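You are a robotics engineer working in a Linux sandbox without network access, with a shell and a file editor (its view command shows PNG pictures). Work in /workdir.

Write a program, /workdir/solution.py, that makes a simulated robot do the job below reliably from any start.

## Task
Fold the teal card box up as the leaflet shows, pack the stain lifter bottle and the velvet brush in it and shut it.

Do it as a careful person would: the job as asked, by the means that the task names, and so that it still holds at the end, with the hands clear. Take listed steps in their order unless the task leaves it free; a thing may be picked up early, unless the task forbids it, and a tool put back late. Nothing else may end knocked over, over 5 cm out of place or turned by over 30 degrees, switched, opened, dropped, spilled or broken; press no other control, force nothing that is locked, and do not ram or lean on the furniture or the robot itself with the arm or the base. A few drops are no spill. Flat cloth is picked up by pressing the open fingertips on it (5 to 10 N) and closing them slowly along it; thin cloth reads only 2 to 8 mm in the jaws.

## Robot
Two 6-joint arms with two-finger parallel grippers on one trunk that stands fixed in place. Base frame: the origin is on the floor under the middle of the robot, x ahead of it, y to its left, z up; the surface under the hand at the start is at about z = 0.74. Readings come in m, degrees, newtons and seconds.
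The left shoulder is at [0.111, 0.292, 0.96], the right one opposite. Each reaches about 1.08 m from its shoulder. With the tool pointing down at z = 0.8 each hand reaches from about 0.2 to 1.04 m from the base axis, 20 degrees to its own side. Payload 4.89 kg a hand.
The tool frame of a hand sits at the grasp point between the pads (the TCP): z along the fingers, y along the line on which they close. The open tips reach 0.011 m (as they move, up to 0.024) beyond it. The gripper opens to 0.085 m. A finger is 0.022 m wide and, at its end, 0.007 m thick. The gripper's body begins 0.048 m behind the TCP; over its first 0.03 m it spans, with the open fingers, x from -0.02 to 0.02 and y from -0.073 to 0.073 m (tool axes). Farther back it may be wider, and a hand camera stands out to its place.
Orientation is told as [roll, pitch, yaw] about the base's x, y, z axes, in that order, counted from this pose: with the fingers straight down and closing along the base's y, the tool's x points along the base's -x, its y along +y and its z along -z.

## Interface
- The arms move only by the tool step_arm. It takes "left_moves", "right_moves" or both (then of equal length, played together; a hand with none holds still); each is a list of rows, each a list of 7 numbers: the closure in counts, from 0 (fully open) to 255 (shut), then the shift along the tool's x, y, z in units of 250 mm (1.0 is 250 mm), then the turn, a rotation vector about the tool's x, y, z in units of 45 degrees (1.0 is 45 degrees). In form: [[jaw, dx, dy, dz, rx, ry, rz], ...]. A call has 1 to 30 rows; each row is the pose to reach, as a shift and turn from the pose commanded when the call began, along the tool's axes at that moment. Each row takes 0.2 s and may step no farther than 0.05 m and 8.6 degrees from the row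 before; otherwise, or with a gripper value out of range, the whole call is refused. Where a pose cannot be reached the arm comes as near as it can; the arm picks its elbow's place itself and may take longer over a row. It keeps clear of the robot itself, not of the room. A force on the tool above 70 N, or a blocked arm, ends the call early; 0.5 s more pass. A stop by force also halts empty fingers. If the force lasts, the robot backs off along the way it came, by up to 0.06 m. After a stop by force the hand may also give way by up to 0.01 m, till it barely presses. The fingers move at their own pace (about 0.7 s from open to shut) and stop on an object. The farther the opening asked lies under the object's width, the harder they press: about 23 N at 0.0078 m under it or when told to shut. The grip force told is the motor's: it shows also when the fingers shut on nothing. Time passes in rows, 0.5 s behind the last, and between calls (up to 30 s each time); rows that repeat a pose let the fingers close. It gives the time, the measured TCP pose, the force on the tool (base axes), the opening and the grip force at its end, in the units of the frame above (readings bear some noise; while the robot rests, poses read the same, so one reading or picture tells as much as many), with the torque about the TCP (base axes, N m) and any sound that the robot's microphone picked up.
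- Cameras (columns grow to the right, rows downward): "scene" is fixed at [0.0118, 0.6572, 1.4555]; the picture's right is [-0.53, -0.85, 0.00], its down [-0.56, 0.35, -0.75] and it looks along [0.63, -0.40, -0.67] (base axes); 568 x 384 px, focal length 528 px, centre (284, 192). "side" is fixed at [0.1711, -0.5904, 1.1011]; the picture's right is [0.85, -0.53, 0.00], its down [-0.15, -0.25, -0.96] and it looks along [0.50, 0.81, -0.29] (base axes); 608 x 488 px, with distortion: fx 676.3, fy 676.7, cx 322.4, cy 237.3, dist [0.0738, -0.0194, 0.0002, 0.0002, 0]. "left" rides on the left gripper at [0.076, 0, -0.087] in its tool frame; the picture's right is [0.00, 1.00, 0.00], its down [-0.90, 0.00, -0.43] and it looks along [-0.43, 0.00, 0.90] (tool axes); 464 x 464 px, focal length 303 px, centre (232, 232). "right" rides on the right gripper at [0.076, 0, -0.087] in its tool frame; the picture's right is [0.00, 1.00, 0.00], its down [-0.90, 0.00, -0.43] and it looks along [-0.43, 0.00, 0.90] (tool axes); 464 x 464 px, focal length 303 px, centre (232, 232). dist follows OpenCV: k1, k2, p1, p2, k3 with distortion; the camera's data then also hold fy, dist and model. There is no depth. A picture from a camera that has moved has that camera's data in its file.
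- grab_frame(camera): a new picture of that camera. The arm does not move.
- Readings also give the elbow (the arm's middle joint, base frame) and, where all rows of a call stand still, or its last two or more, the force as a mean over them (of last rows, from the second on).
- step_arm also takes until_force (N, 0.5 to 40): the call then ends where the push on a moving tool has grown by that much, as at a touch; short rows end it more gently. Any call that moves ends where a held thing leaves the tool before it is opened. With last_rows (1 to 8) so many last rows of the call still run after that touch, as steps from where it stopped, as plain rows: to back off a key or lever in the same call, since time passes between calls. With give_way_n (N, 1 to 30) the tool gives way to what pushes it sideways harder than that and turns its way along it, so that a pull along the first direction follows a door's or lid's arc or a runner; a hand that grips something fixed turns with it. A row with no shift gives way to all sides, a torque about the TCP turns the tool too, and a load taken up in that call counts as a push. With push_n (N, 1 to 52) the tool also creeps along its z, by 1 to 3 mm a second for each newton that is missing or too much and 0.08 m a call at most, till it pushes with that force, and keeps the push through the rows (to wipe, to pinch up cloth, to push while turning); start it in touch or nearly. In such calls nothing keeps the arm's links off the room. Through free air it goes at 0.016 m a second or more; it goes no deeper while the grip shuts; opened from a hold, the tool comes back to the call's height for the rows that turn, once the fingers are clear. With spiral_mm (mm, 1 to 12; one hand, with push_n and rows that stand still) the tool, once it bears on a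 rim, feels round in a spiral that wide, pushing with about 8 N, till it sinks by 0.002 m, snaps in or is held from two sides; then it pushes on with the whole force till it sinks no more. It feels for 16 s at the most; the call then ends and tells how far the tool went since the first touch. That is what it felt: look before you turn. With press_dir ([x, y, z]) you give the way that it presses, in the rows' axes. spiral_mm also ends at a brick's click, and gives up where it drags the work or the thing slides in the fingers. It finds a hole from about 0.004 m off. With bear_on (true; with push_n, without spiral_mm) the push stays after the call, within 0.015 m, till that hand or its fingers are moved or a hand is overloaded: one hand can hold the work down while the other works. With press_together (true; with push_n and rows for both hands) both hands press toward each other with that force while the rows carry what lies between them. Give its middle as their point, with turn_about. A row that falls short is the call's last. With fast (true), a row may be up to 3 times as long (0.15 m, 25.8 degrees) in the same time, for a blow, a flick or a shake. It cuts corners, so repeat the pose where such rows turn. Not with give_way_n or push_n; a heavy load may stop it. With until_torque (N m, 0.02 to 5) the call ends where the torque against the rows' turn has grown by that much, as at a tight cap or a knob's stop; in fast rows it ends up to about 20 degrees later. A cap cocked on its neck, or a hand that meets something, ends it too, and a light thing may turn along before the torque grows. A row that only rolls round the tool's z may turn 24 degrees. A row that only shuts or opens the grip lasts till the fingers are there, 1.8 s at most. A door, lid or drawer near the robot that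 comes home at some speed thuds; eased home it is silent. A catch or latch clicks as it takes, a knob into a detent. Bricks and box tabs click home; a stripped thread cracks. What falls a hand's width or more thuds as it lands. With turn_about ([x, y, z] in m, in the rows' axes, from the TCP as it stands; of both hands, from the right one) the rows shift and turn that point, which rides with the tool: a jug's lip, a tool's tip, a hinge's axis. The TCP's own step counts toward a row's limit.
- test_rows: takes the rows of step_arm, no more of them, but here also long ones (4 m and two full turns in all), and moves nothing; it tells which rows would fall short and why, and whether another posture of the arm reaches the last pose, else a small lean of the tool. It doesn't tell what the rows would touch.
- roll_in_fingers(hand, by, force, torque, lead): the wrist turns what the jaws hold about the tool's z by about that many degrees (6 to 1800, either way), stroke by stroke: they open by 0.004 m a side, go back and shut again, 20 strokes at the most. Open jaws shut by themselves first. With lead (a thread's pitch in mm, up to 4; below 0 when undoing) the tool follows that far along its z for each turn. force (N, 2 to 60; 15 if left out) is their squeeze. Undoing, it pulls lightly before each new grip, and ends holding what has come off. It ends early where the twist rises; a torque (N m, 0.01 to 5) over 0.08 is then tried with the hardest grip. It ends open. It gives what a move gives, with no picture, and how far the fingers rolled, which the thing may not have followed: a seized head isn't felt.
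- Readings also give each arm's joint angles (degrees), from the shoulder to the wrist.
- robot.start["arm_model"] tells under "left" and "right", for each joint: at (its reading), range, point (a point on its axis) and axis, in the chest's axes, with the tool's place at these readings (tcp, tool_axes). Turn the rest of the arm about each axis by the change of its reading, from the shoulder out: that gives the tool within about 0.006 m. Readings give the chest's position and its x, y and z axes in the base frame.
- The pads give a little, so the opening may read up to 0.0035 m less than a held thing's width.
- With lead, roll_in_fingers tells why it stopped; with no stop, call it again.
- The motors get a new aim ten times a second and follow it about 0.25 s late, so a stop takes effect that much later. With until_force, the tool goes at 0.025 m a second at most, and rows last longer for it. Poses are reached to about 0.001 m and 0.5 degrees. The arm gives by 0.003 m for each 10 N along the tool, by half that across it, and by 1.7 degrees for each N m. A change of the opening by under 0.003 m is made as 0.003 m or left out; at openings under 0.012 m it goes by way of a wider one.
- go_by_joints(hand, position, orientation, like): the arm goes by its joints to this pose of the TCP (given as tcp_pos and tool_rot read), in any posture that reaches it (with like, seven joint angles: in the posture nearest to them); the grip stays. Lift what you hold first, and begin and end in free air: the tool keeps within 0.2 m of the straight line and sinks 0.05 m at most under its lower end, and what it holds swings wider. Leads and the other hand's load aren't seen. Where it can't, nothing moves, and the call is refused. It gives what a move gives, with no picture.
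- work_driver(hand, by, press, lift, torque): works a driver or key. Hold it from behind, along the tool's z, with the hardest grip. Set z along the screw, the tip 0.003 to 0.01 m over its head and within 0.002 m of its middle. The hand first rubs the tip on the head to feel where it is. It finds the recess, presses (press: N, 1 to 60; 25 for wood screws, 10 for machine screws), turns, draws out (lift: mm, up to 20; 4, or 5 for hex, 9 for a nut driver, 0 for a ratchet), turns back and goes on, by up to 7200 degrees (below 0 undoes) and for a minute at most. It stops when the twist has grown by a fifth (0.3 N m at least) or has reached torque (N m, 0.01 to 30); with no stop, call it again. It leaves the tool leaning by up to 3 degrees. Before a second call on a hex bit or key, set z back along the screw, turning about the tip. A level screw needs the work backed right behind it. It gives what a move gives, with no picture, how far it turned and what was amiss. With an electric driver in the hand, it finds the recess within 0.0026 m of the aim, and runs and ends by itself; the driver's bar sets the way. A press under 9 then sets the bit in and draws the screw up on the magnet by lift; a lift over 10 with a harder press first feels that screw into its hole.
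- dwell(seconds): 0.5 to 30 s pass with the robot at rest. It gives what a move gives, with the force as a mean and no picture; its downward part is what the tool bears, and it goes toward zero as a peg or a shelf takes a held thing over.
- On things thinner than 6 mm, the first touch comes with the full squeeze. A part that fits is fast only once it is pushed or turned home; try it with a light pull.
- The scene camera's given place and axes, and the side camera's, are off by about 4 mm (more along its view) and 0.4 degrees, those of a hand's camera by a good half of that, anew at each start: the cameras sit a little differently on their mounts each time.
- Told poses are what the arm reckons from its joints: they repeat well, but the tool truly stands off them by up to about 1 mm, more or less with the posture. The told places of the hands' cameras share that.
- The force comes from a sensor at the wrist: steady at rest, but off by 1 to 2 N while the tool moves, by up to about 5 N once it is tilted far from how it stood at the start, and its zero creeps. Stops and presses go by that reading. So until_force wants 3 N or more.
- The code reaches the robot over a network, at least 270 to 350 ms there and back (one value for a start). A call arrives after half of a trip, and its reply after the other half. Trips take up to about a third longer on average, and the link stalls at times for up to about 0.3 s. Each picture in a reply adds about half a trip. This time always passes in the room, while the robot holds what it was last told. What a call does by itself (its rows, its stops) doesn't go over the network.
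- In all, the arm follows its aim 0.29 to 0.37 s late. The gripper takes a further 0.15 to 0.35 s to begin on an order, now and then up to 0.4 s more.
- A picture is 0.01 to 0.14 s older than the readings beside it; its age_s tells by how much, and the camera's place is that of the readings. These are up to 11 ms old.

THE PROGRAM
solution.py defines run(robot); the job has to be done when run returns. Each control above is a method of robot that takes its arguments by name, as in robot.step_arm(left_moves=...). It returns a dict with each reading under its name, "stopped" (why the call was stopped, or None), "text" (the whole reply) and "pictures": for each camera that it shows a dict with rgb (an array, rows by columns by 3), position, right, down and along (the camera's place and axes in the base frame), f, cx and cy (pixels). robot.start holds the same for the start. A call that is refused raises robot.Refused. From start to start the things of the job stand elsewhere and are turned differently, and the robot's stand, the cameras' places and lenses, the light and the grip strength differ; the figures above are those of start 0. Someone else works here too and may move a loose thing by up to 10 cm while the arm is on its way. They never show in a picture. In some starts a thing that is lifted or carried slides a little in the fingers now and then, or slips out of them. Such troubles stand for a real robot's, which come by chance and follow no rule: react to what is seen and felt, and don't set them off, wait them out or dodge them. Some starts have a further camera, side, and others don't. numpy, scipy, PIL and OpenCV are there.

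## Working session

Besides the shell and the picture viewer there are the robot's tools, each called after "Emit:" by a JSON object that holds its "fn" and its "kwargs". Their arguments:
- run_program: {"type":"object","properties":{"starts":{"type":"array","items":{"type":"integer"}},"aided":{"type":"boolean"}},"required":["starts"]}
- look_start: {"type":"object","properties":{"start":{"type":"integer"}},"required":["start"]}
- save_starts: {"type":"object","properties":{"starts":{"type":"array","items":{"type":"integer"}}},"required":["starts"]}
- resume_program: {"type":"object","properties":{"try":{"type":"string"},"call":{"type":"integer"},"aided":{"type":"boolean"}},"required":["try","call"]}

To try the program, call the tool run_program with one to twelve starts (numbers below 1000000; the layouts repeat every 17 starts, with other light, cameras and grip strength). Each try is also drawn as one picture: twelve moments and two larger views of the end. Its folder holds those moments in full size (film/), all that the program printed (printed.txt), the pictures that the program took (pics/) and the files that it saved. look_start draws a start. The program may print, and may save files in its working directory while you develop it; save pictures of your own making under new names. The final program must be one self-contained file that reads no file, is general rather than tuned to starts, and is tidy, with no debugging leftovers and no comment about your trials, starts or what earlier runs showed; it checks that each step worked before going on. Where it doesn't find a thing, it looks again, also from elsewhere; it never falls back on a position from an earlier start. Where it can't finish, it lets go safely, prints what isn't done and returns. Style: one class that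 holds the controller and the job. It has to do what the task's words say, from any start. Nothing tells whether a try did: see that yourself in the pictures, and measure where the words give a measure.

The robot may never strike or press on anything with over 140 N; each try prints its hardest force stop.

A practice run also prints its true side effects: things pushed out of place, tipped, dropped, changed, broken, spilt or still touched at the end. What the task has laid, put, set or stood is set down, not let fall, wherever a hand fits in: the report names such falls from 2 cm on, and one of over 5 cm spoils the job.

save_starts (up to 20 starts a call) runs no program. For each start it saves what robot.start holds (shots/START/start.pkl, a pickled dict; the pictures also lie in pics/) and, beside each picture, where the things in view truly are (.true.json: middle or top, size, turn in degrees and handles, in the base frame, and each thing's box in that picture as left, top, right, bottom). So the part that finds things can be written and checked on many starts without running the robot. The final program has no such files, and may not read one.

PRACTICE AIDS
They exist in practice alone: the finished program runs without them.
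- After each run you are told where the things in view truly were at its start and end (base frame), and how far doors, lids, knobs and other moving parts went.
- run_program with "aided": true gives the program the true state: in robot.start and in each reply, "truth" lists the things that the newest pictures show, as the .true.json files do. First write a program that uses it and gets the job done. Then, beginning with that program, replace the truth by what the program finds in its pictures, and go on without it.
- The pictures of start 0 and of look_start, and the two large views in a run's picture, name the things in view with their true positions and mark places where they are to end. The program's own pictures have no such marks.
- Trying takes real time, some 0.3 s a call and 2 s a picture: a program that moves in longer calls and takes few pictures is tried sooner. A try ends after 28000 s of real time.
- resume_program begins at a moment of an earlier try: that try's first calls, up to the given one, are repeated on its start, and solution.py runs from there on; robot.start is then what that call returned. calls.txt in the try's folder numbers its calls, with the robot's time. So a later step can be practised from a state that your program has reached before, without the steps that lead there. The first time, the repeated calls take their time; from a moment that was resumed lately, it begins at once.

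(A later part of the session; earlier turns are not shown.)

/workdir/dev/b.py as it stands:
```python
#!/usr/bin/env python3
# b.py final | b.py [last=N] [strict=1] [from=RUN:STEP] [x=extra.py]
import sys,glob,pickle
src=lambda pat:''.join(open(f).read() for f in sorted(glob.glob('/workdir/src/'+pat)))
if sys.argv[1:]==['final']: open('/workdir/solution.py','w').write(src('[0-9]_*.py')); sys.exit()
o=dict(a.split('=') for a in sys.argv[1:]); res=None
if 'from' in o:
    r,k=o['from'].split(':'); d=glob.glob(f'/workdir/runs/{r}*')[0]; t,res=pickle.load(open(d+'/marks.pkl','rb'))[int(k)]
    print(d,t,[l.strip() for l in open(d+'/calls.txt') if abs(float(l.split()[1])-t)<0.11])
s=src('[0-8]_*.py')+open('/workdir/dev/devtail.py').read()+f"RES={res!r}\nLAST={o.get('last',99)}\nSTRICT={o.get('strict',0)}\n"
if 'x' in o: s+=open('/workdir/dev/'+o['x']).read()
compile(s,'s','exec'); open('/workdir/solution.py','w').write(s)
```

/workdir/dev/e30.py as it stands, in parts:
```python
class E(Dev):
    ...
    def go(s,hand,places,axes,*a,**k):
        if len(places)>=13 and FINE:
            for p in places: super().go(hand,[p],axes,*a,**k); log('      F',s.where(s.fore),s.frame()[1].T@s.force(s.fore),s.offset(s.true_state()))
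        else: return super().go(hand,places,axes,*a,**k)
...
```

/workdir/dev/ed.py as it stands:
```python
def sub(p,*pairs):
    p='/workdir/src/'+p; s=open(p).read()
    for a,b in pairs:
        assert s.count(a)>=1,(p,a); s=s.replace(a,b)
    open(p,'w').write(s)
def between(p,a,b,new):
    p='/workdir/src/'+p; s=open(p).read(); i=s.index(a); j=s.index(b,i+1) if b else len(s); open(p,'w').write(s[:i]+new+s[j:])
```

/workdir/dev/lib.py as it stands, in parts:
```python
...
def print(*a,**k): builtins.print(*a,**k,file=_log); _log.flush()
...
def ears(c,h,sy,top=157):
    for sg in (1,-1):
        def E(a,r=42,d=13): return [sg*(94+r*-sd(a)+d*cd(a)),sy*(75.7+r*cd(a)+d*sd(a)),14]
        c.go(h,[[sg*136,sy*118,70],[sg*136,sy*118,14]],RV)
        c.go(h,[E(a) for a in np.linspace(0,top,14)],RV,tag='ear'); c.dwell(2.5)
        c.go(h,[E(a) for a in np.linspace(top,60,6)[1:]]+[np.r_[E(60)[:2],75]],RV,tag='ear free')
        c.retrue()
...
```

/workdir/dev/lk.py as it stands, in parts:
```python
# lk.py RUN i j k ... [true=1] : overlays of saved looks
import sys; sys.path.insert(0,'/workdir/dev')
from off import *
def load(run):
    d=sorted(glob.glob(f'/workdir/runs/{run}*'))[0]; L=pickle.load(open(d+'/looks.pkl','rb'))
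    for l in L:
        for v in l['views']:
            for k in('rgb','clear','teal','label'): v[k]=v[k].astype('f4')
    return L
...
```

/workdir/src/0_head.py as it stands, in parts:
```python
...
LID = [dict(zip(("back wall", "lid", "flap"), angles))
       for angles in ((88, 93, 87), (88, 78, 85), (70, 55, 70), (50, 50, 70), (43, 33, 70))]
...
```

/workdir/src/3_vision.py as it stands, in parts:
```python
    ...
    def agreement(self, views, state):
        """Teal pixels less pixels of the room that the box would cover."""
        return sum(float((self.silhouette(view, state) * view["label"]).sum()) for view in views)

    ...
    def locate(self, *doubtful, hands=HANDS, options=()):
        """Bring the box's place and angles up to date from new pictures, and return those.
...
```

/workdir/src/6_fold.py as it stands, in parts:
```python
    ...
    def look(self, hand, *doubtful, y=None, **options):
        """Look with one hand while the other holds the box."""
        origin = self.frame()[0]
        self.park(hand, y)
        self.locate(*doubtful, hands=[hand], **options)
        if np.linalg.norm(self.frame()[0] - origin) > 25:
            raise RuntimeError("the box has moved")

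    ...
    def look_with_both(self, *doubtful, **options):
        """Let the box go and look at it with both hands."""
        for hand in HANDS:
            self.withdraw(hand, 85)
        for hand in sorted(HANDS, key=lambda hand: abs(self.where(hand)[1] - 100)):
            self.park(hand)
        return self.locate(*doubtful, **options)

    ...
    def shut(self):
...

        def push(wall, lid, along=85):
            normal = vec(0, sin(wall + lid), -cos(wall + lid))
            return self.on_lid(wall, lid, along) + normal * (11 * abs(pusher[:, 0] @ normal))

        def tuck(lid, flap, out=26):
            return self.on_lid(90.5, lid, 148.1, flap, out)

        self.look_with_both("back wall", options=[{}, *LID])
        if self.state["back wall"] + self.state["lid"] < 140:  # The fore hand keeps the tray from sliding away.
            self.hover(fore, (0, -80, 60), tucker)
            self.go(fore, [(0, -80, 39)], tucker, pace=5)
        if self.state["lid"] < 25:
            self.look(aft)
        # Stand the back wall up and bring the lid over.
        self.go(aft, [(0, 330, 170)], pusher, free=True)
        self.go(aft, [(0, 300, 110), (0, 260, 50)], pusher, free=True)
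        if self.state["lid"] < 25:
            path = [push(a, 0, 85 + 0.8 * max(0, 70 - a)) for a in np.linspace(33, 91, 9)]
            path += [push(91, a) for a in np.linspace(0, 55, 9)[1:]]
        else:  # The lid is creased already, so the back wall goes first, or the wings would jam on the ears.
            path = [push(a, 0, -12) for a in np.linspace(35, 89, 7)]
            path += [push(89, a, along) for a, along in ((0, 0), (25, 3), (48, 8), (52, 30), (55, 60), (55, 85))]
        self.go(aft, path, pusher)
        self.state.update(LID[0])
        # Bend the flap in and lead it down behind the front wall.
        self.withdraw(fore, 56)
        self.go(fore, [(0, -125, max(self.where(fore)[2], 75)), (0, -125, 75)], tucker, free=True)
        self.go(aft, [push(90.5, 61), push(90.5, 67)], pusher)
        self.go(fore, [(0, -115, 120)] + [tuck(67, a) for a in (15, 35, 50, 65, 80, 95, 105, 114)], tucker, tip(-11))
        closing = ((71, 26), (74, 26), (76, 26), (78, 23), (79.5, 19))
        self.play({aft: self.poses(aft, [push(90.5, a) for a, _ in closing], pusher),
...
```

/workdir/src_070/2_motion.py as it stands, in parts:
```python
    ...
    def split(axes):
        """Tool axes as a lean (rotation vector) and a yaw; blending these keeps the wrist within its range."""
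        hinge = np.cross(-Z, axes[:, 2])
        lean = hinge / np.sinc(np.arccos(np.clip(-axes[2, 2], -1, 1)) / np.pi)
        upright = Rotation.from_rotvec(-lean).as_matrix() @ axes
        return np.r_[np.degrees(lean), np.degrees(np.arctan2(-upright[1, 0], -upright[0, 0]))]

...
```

```bash
cd /workdir && python3 - <<'E'
import sys; sys.path.insert(0,'/workdir/dev')
from ed import *
sub('6_fold.py',('''        self.look_with_both("back wall", options=[{}, *LID])
''','''        self.look_with_both("back wall", options=[{}, *LID])
        creased = self.state["lid"] > 25
'''),('''        if self.state["lid"] < 25:
            self.look(aft)
''','''        if not creased:
            self.look(aft)
'''))
between('6_fold.py','''        if self.state["lid"] < 25:
            path =''','''        self.go(aft, path, pusher)''','''        if creased:  # The back wall has to go first, or the wings would jam on the ears.
            path = [push(a, 0, -12) for a in np.linspace(35, 89, 7)]
            path += [push(89, a, along) for a, along in ((0, 0), (25, 3), (48, 8), (52, 30), (55, 60), (55, 85))]
        else:
            path = [push(a, 0, 85 + 0.8 * max(0, 70 - a)) for a in np.linspace(33, 91, 9)]
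            path += [push(91, a) for a in np.linspace(0, 55, 9)[1:]]
''')
E
cat > dev/t16.py <<'E'
import sys; sys.path.insert(0,'/workdir/dev')
from lk import *
for d in sorted(glob.glob('/workdir/runs/069*')+glob.glob('/workdir/runs/057*')):
    run=d.split('/')[-1]; L=load(run); out=[]
    for l,dd,o in ((L[-3],('back wall',),[{},*LID]),(L[-1],('lid','flap'),LID)):
        c=J(); c.mirror=l['mirror']; c.state=dict(l['before']); c.troubled=False; V={v['hand']:v for v in l['views']}; c.photo=lambda h:V[h]
        if dd==('back wall',):
            A=[c.agreement(l['views'],{**c.state,**a}) for a in o]; out.append(round(A[0]-max(A[1:])))
        c.locate(*dd,options=o); out.append([round(float(c.state[k]-l['after'][k]),1) for k in('y','back wall','lid')]); out.append(round(c.state['back wall']+c.state['lid']))
    print(run,out)
E
python3 dev/t16.py
```

```text
057_start9010 [20198, [-0.0, -0.0, 0.0], 36, [0.0, 0.0, -0.0], 191]
057_start9113 [18609, [0.0, 0.0, 0.0], 37, [-0.0, -0.0, 0.0], 177]
057_start9225 [20127, [-0.0, -0.0, 0.0], 36, [0.0, 0.0, 0.0], 189]
057_start9336 [20150, [-0.0, 0.0, 0.0], 38, [0.0, -0.0, 0.1], 177]
057_start9440 [20380, [-0.0, 0.0, 0.0], 36, [0.0, -0.0, -0.1], 189]
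057_start9544 [19490, [0.0, -0.0, 0.0], 37, [-0.0, 0.0, -0.0], 177]
057_start9648 [21535, [0.0, -0.0, 0.0], 36, [-0.1, 0.1, -0.1], 177]
057_start9753 [19817, [-0.0, 0.0, 0.0], 37, [0.0, -0.0, 0.0], 175]
057_start9857 [20088, [0.0, -0.0, 0.0], 36, [0.0, -0.0, 0.0], 177]
057_start9961 [20117, [0.0, -0.0, 0.0], 36, [0.0, -0.0, 0.0], 177]
069_start10999 [19882, [0.0, 0.0, 0.0], 38, [-0.0, -0.0, 0.0], 177]
069_start11018 [20832, [-0.0, 0.0, 0.0], 35, [-0.0, 0.0, 0.0], 178]
069_start11037 [21646, [0.0, -0.0, 0.0], 36, [-0.0, -0.0, -0.0], 201]
069_start11056 [18146, [0.0, -0.0, 0.0], 37, [0.0, -0.0, 0.0], 177]
069_start11075 [19983, [-0.0, 0.0, 0.0], 38, [0.0, -0.0, -0.0], 178]
069_start11094 [20933, [0.0, -0.0, 0.0], 35, [-0.0, -0.0, -0.0], 177]
069_start11113 [23375, [-0.0, 0.0, 0.0], 37, [-0.0, 0.0, -0.0], 177]
069_start11132 [20033, [0.0, -0.0, 0.0], 38, [-0.0, -0.0, 0.0], 177]
069_start11151 [20573, [-0.0, 0.0, 0.0], 36, [0.0, -0.0, 0.1], 177]
069_start11170 [18303, [-0.0, -0.0, 0.0], 38, [-0.0, -0.0, -0.0], 186]
```

```bash
cd /workdir && python3 dev/b.py final && python3 dev/lint.py; wc -l solution.py; diff solution.py solution_070.py
```

```text
unused def __init__
[]
[]
['__init__', 'steps_of_job', 'force', 'gap', 'grip', 'project', 'silhouette', 'fold_sides', 'fold_back_ears', 'fold_lid']
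1215 solution.py
86c86
<        for angles in ((88, 93, 87), (88, 78, 85), (70, 55, 70), (50, 50, 70), (43, 33, 70))]
---
>        for angles in ((88, 93, 87), (88, 78, 85), (70, 55, 70), (50, 50, 70))]
117c117
<         self.heard, self.troubled, self.in_doubt = "", False, ((), ())
---
>         self.heard, self.troubled = "", False
456c456
<     def locate(self, *doubtful, hands=HANDS, options=()):
---
>     def locate(self, *doubtful, hands=HANDS, options=({},)):
460d459
<         After a mishap, the creases that were last worked on remain in doubt.
462,465d460
<         if doubtful or options:
<             self.in_doubt = doubtful, options
<         elif self.troubled:
<             doubtful, options = self.in_doubt
467,472c462,464
<         may_rock = before["back wall"] > 5 or "back wall" in doubtful
<         ways = [before["rocked"], 1 - before["rocked"]] if may_rock else [before["rocked"]]
<         guesses = [{}, *filter(None, options), *({name: 40} for name in doubtful)]
<         searches = [(0, 0, {}), (20, 5, {}), *((130, 40, guess) for guess in guesses)]
<         for (reach, swing, guess), rocked in product(searches, ways):
<             self.state = {**before, **guess, "rocked": rocked}
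---
>         ways = [before["rocked"], 1 - before["rocked"]] if before["back wall"] > 5 else [before["rocked"]]
>         for (reach, swing), rocked in product(((0, 0), (20, 5), (130, 40)), ways):
>             self.state = {**before, "rocked": rocked}
475c467
<             self.scan(views, options or [{}])
---
>             self.scan(views, options)
1066,1068c1058,1059
<             self.go(fore, [(0, -77, 45)], tool(90))
<             move(aft, (-75, 24), (-50, 26), (0, 90), pace=7)
<             self.go(fore, [(0, -77, 90)], tool(90), pace=10)
---
>             move(aft, (-76, 18), (-50, 20), (0, 90), pace=10)
>             self.go(fore, [(0, -74, 90)], tool(90), pace=10)
1178,1179c1169
<         self.look_with_both("back wall", options=[{}, *LID])
<         creased = self.state["lid"] > 25
---
>         self.look_with_both("back wall", options=LID if self.state["lid"] > 25 else ({},))
1183d1172
<         if not creased:
1188,1191c1177
<         if creased:  # The back wall has to go first, or the wings would jam on the ears.
<             path = [push(a, 0, -12) for a in np.linspace(35, 89, 7)]
<             path += [push(89, a, along) for a, along in ((0, 0), (25, 3), (48, 8), (52, 30), (55, 60), (55, 85))]
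<         else:
---
>         if self.state["lid"] < 25:
1193a1180,1182
>         else:  # The lid is creased already, so the back wall goes first, or the wings would jam on the ears.
>             path = [push(a, 0, -12) for a in np.linspace(35, 92, 7)]
>             path += [push(92, a, along) for a, along in ((0, 0), (25, 3), (48, 8), (52, 30), (55, 60), (55, 85))]
```

```bash
cd /workdir && cp solution.py solution_077.py && rm -rf src_077 && cp -r src src_077 && sed -n 1,420p solution.py
```

```text
"""Fold a roll-end card box, pack a bottle and a brush in it and shut it.

Lengths are in mm, angles in degrees and forces in N. The box frame has its origin on the table under the
middle of the box's floor, y toward the lid and x away from the robot (the blank is symmetric in x).
"""
import re
from itertools import product

import cv2
import numpy as np
from scipy.ndimage import binary_opening, distance_transform_edt, label, map_coordinates
from scipy.spatial.transform import Rotation

HANDS = ("left", "right")
X, Y, Z = np.eye(3)
OPEN = 85.3  # the widest gap of the fingers
SPAN = 795  # the most that upper arm and forearm are asked to span
CARD = 3.0  # the card's thickness
TABLE = 740.0  # the table's height until it has been felt


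def vec(*parts):
    return np.array(parts, float)


def sin(angle):
    return np.sin(np.radians(angle))


def cos(angle):
    return np.cos(np.radians(angle))


def turn(axis, angle):
    """Rotation matrix about a unit axis."""
    cross = np.array([[0, -axis[2], axis[1]], [axis[2], 0, -axis[0]], [-axis[1], axis[0], 0]])
    return np.eye(3) + sin(angle) * cross + (1 - cos(angle)) * cross @ cross


def tool(yaw=0.0, lean=0.0):
    """Tool axes. Yaw 0 has the camera toward -x, 90 toward -y; a positive lean tips the wrist toward +y."""
    return turn(X, -lean) @ turn(Z, yaw) @ np.diag([-1.0, 1.0, -1.0])


def tip(x=0.0, y=0.0, gap=9.7):
    """A point on the end of the fingers in tool axes; they reach farther as they close."""
    return vec(x, y, np.sqrt(57.5 ** 2 - (gap / 2 - 5.6) ** 2) - 33)


def both_sides(*half):
    """A symmetric outline from its corners at x > 0."""
    return [*half, *[(-x, y) for x, y in half[::-1]]]


# The flat blank. Each panel: its parent, a point of its crease, the way out from the crease, its outline.
PANELS = {
    "floor": (None, (0, 0), Y, both_sides((91.4, -79.1), (91.4, 79.1))),
    "front wall": ("floor", (0, -79.1), -Y, both_sides((91.4, -127.2), (91.4, -79.1))),
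    "wall top": ("front wall", (0, -127.2), -Y, both_sides((88.4, -133.9), (88.8, -127.2))),
    "inner wall": ("wall top", (0, -133.9), -Y, both_sides(
        (33, -179.7), (36, -183.3), (65, -183.3), (68, -179.7), (86, -179.7), (88.4, -133.9))),
    "back wall": ("floor", (0, 79.1), Y, both_sides((91.4, 79.1), (91.4, 127))),
    "lid": ("back wall", (0, 127), Y, both_sides((87, 127), (87, 275.1))),
    "flap": ("lid", (0, 275.1), Y, both_sides((82, 275.1), (70, 313.8))),
}
SIDES = {"near": -1, "far": 1}
for which, sign in SIDES.items():
    for part, (parent, crease, way, corners) in {
        "side": ("floor", (91.4, 0), X, [(91.4, -75.7), (139.4, -75.7), (139.4, 75.7), (91.4, 75.7)]),
        "front ear": (which + " side", (0, -75.7), -Y,
                      [(94.5, -135.4), (128, -135.4), (137.5, -115), (137.5, -75.7), (94.5, -75.7)]),
        "back ear": (which + " side", (0, 75.7), Y,
                     [(94.5, 75.7), (137.5, 75.7), (137.5, 110.5), (127.5, 130), (94.5, 130)]),
        "wing": ("lid", (87, 0), X, [(87, 133), (100, 138), (112, 150), (126.7, 176), (126.7, 251.5), (87, 267.4)]),
    }.items():
        PANELS[f"{which} {part}"] = (parent, (sign * crease[0], crease[1]), way * [sign, 1, 1],
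                                     [(sign * x, y) for x, y in corners[::sign]])

# The box's place and crease angles; "rocked" is 1 while the lid lies on the table and the tray stands up instead.
FLAT = {"x": 0.0, "y": 0.0, "z": TABLE, "yaw": 0.0, "rocked": 0, **dict.fromkeys(PANELS, 0.0)}
# The ways in which the front wall's three panels come to rest: raised, creased at the top, and rolled in.
ROLL = [dict(zip(("front wall", "wall top", "inner wall"), angles))
        for angles in ((45, 7, 19), (53, 55, 35), (90, 90, 90))]
# The same for the lid once it has been pushed over: shut, and sprung back.
LID = [dict(zip(("back wall", "lid", "flap"), angles))
       for angles in ((88, 93, 87), (88, 78, 85), (70, 55, 70), (50, 50, 70), (43, 33, 70))]

# What the blank and the fingertips sweep while folding, and where a fingertip needs the table under it.
ZONE = both_sides((25, -213), (95, -188), (150, -132), (170, -25), (170, 5), (150, 130), (158, 185), (158, 230),
                  (130, 255), (75, 318), (25, 347))
FOOTHOLDS = [(-152, -10), (-140, 205), (0, -194), (0, 327)]

# The things to pack: length, width and height of the outline that shows, yellowness against the table,
# and the score from which a match is believed.
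ITEMS = {"bottle": (97, 44, 12, (-1, -0.17), 0.65), "brush": (109, 38, 21, (-0.17, 0.1), 0.86)}
CELL = 2.0
ROOM = np.stack(np.mgrid[340:1000:CELL, -340:940:CELL], -1)  # x and y of the cells of a top view


class BoxPacker:
    """Controller and job.

    self.state holds the box's place, its crease angles and the cameras' errors. The "fore" hand is the one
    at the box's front wall, the "aft" hand the one at its lid.
    """

    def __init__(self, robot):
        self.robot, self.reply = robot, robot.start
        self.shoulder = {hand: 1000 * (vec(*robot.start["chest position"]) + robot.start["arm_model"][hand]["point"][0])
                         for hand in HANDS}
        self.aim = {hand: self.measured(hand) for hand in HANDS}
        self.opening = dict.fromkeys(HANDS, OPEN)
        self.state = dict(FLAT)
        self.mirror, self.fore, self.aft = 1, "right", "left"
        self.tint, self.bare, self.edge, self.workplace = {}, None, None, None
        self.items, self.routes, self.slipped, self.held = {}, {}, set(), None
        self.heard, self.troubled, self.in_doubt = "", False, ((), ())

    def steps_of_job(self):
        return [
            ("find the blank, the bottle and the brush", self.survey),
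            ("lay the blank where the hands have room", self.make_room),
            ("fold up the sides", self.fold_sides),
            ("turn in the front ears", self.fold_front_ears),
            ("raise the front wall", self.raise_front_wall),
            ("roll the inner wall over till it clicks", self.roll_inner_wall),
            ("turn in the back ears", self.fold_back_ears),
            ("raise the back wall", self.raise_back_wall),
            ("fold the lid's wings and flap", self.fold_lid),
            ("set the tray back on its floor", self.set_upright),
            ("pack the bottle", lambda: self.pack("bottle")),
            ("pack the brush", lambda: self.pack("brush")),
            ("shut the lid", self.shut),
        ]

    def run(self):
        """Every step checks its own result and may be begun again; each gets four tries."""
        steps = self.steps_of_job()
        for number, (words, step) in enumerate(steps):
            for _ in range(4):
                try:
                    step()
                    break
                except (RuntimeError, ValueError, self.robot.Refused) as trouble:
                    print(f"Trying to {words}: {trouble}")
                    self.let_go()
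            else:
                print("Not done: " + "; ".join(words for words, _ in steps[number:]))
                return
        print("The box is folded, packed and shut.")

    def let_go(self):
        """Set down what is carried, release the card and draw both hands up."""
        for hand in HANDS:
            try:
                self.aim[hand] = self.measured(hand)
                self.grip(hand, self.opening[hand])
                if self.held == hand and self.gap(hand) > 5:
                    place, axes = self.aim[hand]
                    self.play({hand: [(vec(*place[:2], self.state["z"] + 22), axes)]}, until_force=5)
                if self.opening[hand] == 0 and self.gap(hand) > 1.5:
                    self.grip(hand, self.gap(hand) + 12)
                self.withdraw(hand)
            except (RuntimeError, self.robot.Refused) as trouble:
                print(f"Letting go with the {hand} hand: {trouble}")
        self.held, self.troubled = None, True

    # ------------------------------------------------------------------ arms

    def measured(self, hand):
        """Place and axes of a hand's TCP as last read."""
        roll_pitch_yaw = Rotation.from_euler("xyz", self.reply[hand + "_tool_rot"], degrees=True)
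        return 1000 * vec(*self.reply[hand + "_tcp_pos"]), roll_pitch_yaw.as_matrix() @ tool()

    def force(self, hand):
        return vec(*self.reply[hand + "_force"])

    def gap(self, hand):
        return 1000 * self.reply[hand + "_finger_gap"]

    def stretch(self, hand, tips, along):
        """How far the upper arm and forearm must span to put the fingertips there, pointing along."""
        side = np.sign(self.shoulder[hand][1])
        wrist = tips - 266 * along - self.shoulder[hand]
        x, y = wrist[..., 0], wrist[..., 1]
        bearing = np.arctan2(y, x) + side * np.arcsin(133 / np.hypot(x, y))
        across = np.stack([-np.sin(bearing), np.cos(bearing), 0 * bearing], -1)
        link = np.cross(along, across)
        link = link / np.linalg.norm(link, axis=-1, keepdims=True)
        return np.linalg.norm(wrist + 133 * side * across - 100 * link, axis=-1)

    @staticmethod
    def split(axes):
        """Tool axes as a lean (rotation vector) and a yaw; blending these keeps the wrist within its range."""
        hinge = np.cross(-Z, axes[:, 2])
        lean = hinge / np.sinc(np.arccos(np.clip(-axes[2, 2], -1, 1)) / np.pi)
        upright = Rotation.from_rotvec(-lean).as_matrix() @ axes
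        return np.r_[np.degrees(lean), np.degrees(np.arctan2(-upright[1, 0], -upright[0, 0]))]

    def rows(self, start, poses, pace):
        """Poses on straight lines from start through the given ones, at most pace mm and 8 degrees apart."""
        out = []
        for end in poses:
            a, b = self.split(start[1]), self.split(end[1])
            swing = np.linalg.norm(b[:3] - a[:3]) + abs(b[3] - a[3])
            count = int(max(1, np.ceil(np.linalg.norm(end[0] - start[0]) / pace), np.ceil(swing / 8)))
            for share in np.arange(1, count + 1) / count:
                mix = a + share * (b - a)
                axes = Rotation.from_rotvec(mix[:3], degrees=True).as_matrix() @ tool(mix[3])
                out.append((start[0] + share * (end[0] - start[0]), axes))
            start = end
        return out

    def play(self, tracks, pace=42, wait=0, free=False, **options):
        """Move one or both hands through poses in the base frame; returns whether until_force ended the move.

        wait adds seconds at the last pose. free says that the hands end in the air, where the measured
        pose tells what was commanded.
        """
        rows = {hand: self.rows(self.aim[hand], poses, pace) for hand, poses in tracks.items()}
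        count = max(map(len, rows.values())) + int(round(wait / 0.2))
        rows = {hand: poses + poses[-1:] * (count - len(poses)) for hand, poses in rows.items()}
        for first in range(0, count, 30):
            moves = {}
            for hand, poses in rows.items():
                place, axes = self.aim[hand]
                closure = float(np.clip(255 * (1 - self.opening[hand] / OPEN), 0, 255))
                moves[hand + "_moves"] = [
                    [closure, *(axes.T @ (p - place) / 250).tolist(),
                     *(Rotation.from_matrix(axes.T @ r).as_rotvec(degrees=True) / 45).tolist()]
                    for p, r in poses[first:first + 30]]
                self.aim[hand] = poses[first:first + 30][-1]
            self.reply = self.robot.step_arm(**moves, **options)
            self.heard += str(self.reply.get("heard") or "")
            short = re.search(r".*out of reach.*", self.reply["text"])
            if self.reply["stopped"] or short:
                self.aim = {hand: self.measured(hand) for hand in HANDS}
                if short or "until_force" not in options:
                    raise RuntimeError(short.group(0) if short else self.reply["stopped"])
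                return True
        if free:
            self.aim.update({hand: self.measured(hand) for hand in rows})
        return False

    def grip(self, hand, opening):
        self.opening[hand] = opening
        self.play({hand: [self.aim[hand]]}, wait=0.8)

    def withdraw(self, hand, height=110):
        """Draw a hand back along its fingers, then straight up, till its tips are at that height."""
        place, axes = self.aim[hand]
        short = self.state["z"] + height - (place + axes @ tip())[2]
        if short > 1:
            back = min(short, 25) * -axes[:, 2]
            self.play({hand: [(place + back, axes), (place + back + Z * (short - back[2]), axes)]}, free=True)

    def frame(self, state=None):
        """Origin and axes of the box frame; they are mirrored where that makes x point away from the robot."""
        state = state or self.state
        return vec(state["x"], state["y"], state["z"]), turn(Z, state["yaw"]) @ np.diag([self.mirror, 1, 1])

    def error(self, hand, kind, state=None):
        """How far a hand's "arm" stands off its told place, or its camera's "mount" or "tilt" off the told one."""
        return vec(*[(state or self.state).get((hand, kind, i), 0) for i in range(3)])

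    def pose(self, hand, place, axes, point=tip()):
        """The TCP pose that puts a point of the tool on a place in the base frame."""
        return place - axes @ point - self.error(hand, "arm"), axes

    def poses(self, hand, places, axes, point=tip(), state=None):
        """The same for places in the box frame; axes is one for all, or a list with one for each."""
        origin, basis = self.frame(state)
        flip = vec(1, self.mirror, 1)
        each = axes if isinstance(axes, list) else [axes] * len(places)
        return [self.pose(hand, origin + basis @ p, basis @ r * flip, point * flip) for p, r in zip(places, each)]

    def go(self, hand, places, axes, point=tip(), **options):
        """Move a point of the tool through places in the box frame."""
        return self.play({hand: self.poses(hand, places, axes, point)}, **options)

    def where(self, hand, point=tip()):
        """Where a point of the tool is, in the box frame."""
        origin, basis = self.frame()
        place, axes = self.measured(hand)
        return basis.T @ (place + axes @ (point * [1, self.mirror, 1]) + self.error(hand, "arm") - origin)

    def hover(self, hand, place, axes, point=tip(), opening=0):
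        """Take a hand over the box's walls to a place in the air."""
        rise = self.aim[hand][0] + Z * max(85 - self.where(hand)[2], 0), self.aim[hand][1]
        self.opening[hand] = opening
        self.play({hand: [rise, *self.poses(hand, [(*place[:2], max(place[2], 85))], axes, point)]}, free=True)
        if place[2] < 85:
            self.go(hand, [place], axes, point, pace=20, free=True)
            if np.linalg.norm(self.force(hand)) > 15:
                raise RuntimeError("something lies under the fingers")

    # ------------------------------------------------------------------ pictures

    def photo(self, hand):
        """A picture from a hand's camera. Its label is 1 on teal card, -1 on the room and 0 on the robot."""
        picture = self.robot.grab_frame(camera=hand)["pictures"][hand]
        view = {"hand": hand, "place": 1000 * vec(*picture["position"]), "f": picture["f"],
                "axes": np.array([picture["right"], picture["down"], picture["along"]], float),
                "centre": vec(picture["cx"], picture["cy"]) - 0.5, "rgb": picture["rgb"].astype(np.float32)}
        clear = np.ones(view["rgb"].shape[:2], np.uint8)
        place, axes = self.measured(hand)
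        half, end = self.gap(hand) / 2, tip(gap=max(self.gap(hand), 9.7))[2]
        finger = (12, half - 2, end), (12, half + 9, end), (14, half + 18, end - 40), (14, half - 2, end - 45)
        links = (10, half, end - 43), (10, half + 33, end - 43), (10, 74, -60), (18, half - 8, -62)
        palm = (16, 0, -48), (16, 40, -48), (30, 40, -70), (30, 0, -70)
        for part, side in product((finger, links, palm), (-1, 1)):
            corners = vec(*[(x * wide, side * y, z) for x in (-1, 1) for wide, y, z in part])
            cv2.fillConvexPoly(clear, cv2.convexHull(np.int32(self.project(view, corners @ axes.T + place))), 0)
        red, green, _ = cv2.split(cv2.GaussianBlur(view["rgb"], (0, 0), 0.8))
        card, room = green > 1.3 * red + 6, (green < 1.05 * red) & (red > 75)
        view.update(clear=clear.astype(np.float32), teal=green - red, label=(card.astype(np.float32) - room) * clear)
        return view

    def camera(self, view, state=None):
        """Place and axes of a view's camera, with the errors of its mount and arm taken out."""
        hand = view["hand"]
        axes = Rotation.from_rotvec(self.error(hand, "tilt", state), degrees=True).as_matrix() @ view["axes"]
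        return view["place"] + self.error(hand, "mount", state) @ view["axes"] + self.error(hand, "arm", state), axes

    def project(self, view, points, state=None):
        place, axes = self.camera(view, state)
        local = (points - place) @ axes.T
        return view["centre"] + view["f"] * local[..., :2] / np.maximum(local[..., 2:], 5)

    @staticmethod
    def sample(image, pixels):
        """An image's values at a two-dimensional array of pixels; 0 outside it."""
        return cv2.remap(image, pixels.astype(np.float32), None, cv2.INTER_LINEAR)

    # ------------------------------------------------------------------ finding the box

    def placed(self, state):
        """For each panel, the matrix and shift that take its flat points to the base frame."""
        origin, basis = self.frame(state)
        rock, pivot = turn(X, -state["rocked"] * state["back wall"]), vec(0, 79.1, CARD / 2)
        out = {None: (basis @ rock, origin + basis @ (pivot - rock @ pivot))}
        for name, (parent, crease, way, _) in PANELS.items():
            axes, shift = out[parent]
            fold, pivot = turn((way[1], -way[0], 0), state.get(name, 0)), vec(*crease, CARD / 2)
            out[name] = axes @ fold, shift + axes @ (pivot - fold @ pivot)
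        return out

    def faces(self, view, state):
        """For each panel, the corners (on the flat blank) and pixels of the face that the camera sees."""
        eye, placed, out = self.camera(view, state)[0], self.placed(state), {}
        for name, (*_, corners) in PANELS.items():
            axes, shift = placed[name]
            flat = np.c_[corners, np.full(len(corners), CARD * (axes[:, 2] @ (eye - shift) > CARD / 2))]
            out[name] = flat, self.project(view, flat @ axes.T + shift, state)
        return out

    def silhouette(self, view, state):
        mask = np.zeros(view["label"].shape, np.float32)
        for _, pixels in self.faces(view, state).values():
            cv2.fillPoly(mask, [np.round(8 * pixels).astype(np.int32)], 1, shift=3)
        return mask

    def agreement(self, views, state):
        """Teal pixels less pixels of the room that the box would cover."""
        return sum(float((self.silhouette(view, state) * view["label"]).sum()) for view in views)

    def search(self, views, reach, swing):
        """Shift and turn the box, as it is folded, to where it covers the most teal."""
        placed, points = self.placed(self.state), []
        grid = np.mgrid[-135:140:18, -178:314:18].reshape(2, -1).T
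        for name, (*_, corners) in PANELS.items():
            inside = [(*p, CARD) for p in grid.tolist() if cv2.pointPolygonTest(np.float32(corners), p, False) > 0]
            points += [placed[name][0] @ p + placed[name][1] for p in inside]
        for step, reach, swing in ((10, reach, swing), (3, 9, 4.5)):
            origin, best = self.frame()[0], (-np.inf,)
            shifts = np.mgrid[-reach:reach + 1:step, -reach:reach + 1:step, 0:1].reshape(3, -1).T
            for angle in np.arange(-swing, swing + 1, step / 2):
                turned = (points - origin) @ turn(Z, angle).T + origin
                score = sum(self.sample(view["label"], self.project(view, turned + shifts[:, None])).sum(1)
                            for view in views)
                if score.max() > best[0]:
                    best = score.max(), shifts[score.argmax()], angle, turned
            _, shift, angle, turned = best
            points = turned + shift
            self.state.update(x=origin[0] + shift[0], y=origin[1] + shift[1], yaw=self.state["yaw"] + angle)

    def scan(self, views, options):
        """Adopt the set of crease angles that agrees best with the pictures, leaning to the expected one."""
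        self.state.update(max(options, key=lambda angles: self.agreement(views, {**self.state, **angles})
                              - 6 * sum(abs(angle - self.state[name]) for name, angle in angles.items())))

    def edges(self, view, band):
        """Match points of the box's outline with teal edges at most band pixels away.

        Gives for each match its panel's number, its place on the flat blank, the outward normal in the
        picture and the edge's pixel; and the number of outline points that lay in clear view.
        """
        owners, points, normals = [], [], []
        for number, (flat, corners) in enumerate(self.faces(view, self.state).values()):
            sense = np.sign(cv2.contourArea(np.float32(corners), True))
            for a, b, along in zip(flat, np.roll(flat, -1, 0), np.roll(corners, -1, 0) - corners):
                count = int(min(np.linalg.norm(b - a) / 3, np.linalg.norm(along) / 5))
                owners += [number] * count
                points += list(np.linspace(a, b, count + 2)[1:-1])
                normals += [sense * vec(along[1], -along[0]) / (np.linalg.norm(along) + 1e-9)] * count
        owners, points, normals = np.array(owners), np.array(points), np.array(normals)
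        pixels = self.project(view, self.on_box(owners, points, self.state))
        offsets = np.arange(-band - 3, band + 3.1, 0.5)
        lines = pixels[:, None] + offsets[:, None] * normals[:, None]
        covered, kind = self.sample(self.silhouette(view, self.state), lines), self.sample(view["label"], lines)
        usable = ((covered[:, (offsets > 2) & (offsets < 6)].max(1) < 0.5) & (covered[:, offsets == -3][:, 0] > 0.5)
                  & (self.sample(view["clear"], lines)[:, abs(offsets) < 5].min(1) > 0.9))
        teal = self.sample(view["teal"], lines)
        drop = (teal[:, 5:-7] - teal[:, 7:-5]) * (kind[:, :-12] > 0.5) * (kind[:, 12:] < -0.5)
        inner = offsets[6:-6]
        peak = np.argmax(drop * (1 - 0.3 * abs(inner) / band), 1)
        height = drop[np.arange(len(drop)), peak]
        weight = np.maximum(drop - 0.5 * height[:, None], 0) * (abs(inner - inner[peak][:, None]) < 2.1)
        found = usable & (height > 3.5)
        targets = pixels[found] + ((weight @ inner)[found] / weight.sum(1)[found])[:, None] * normals[found]
```

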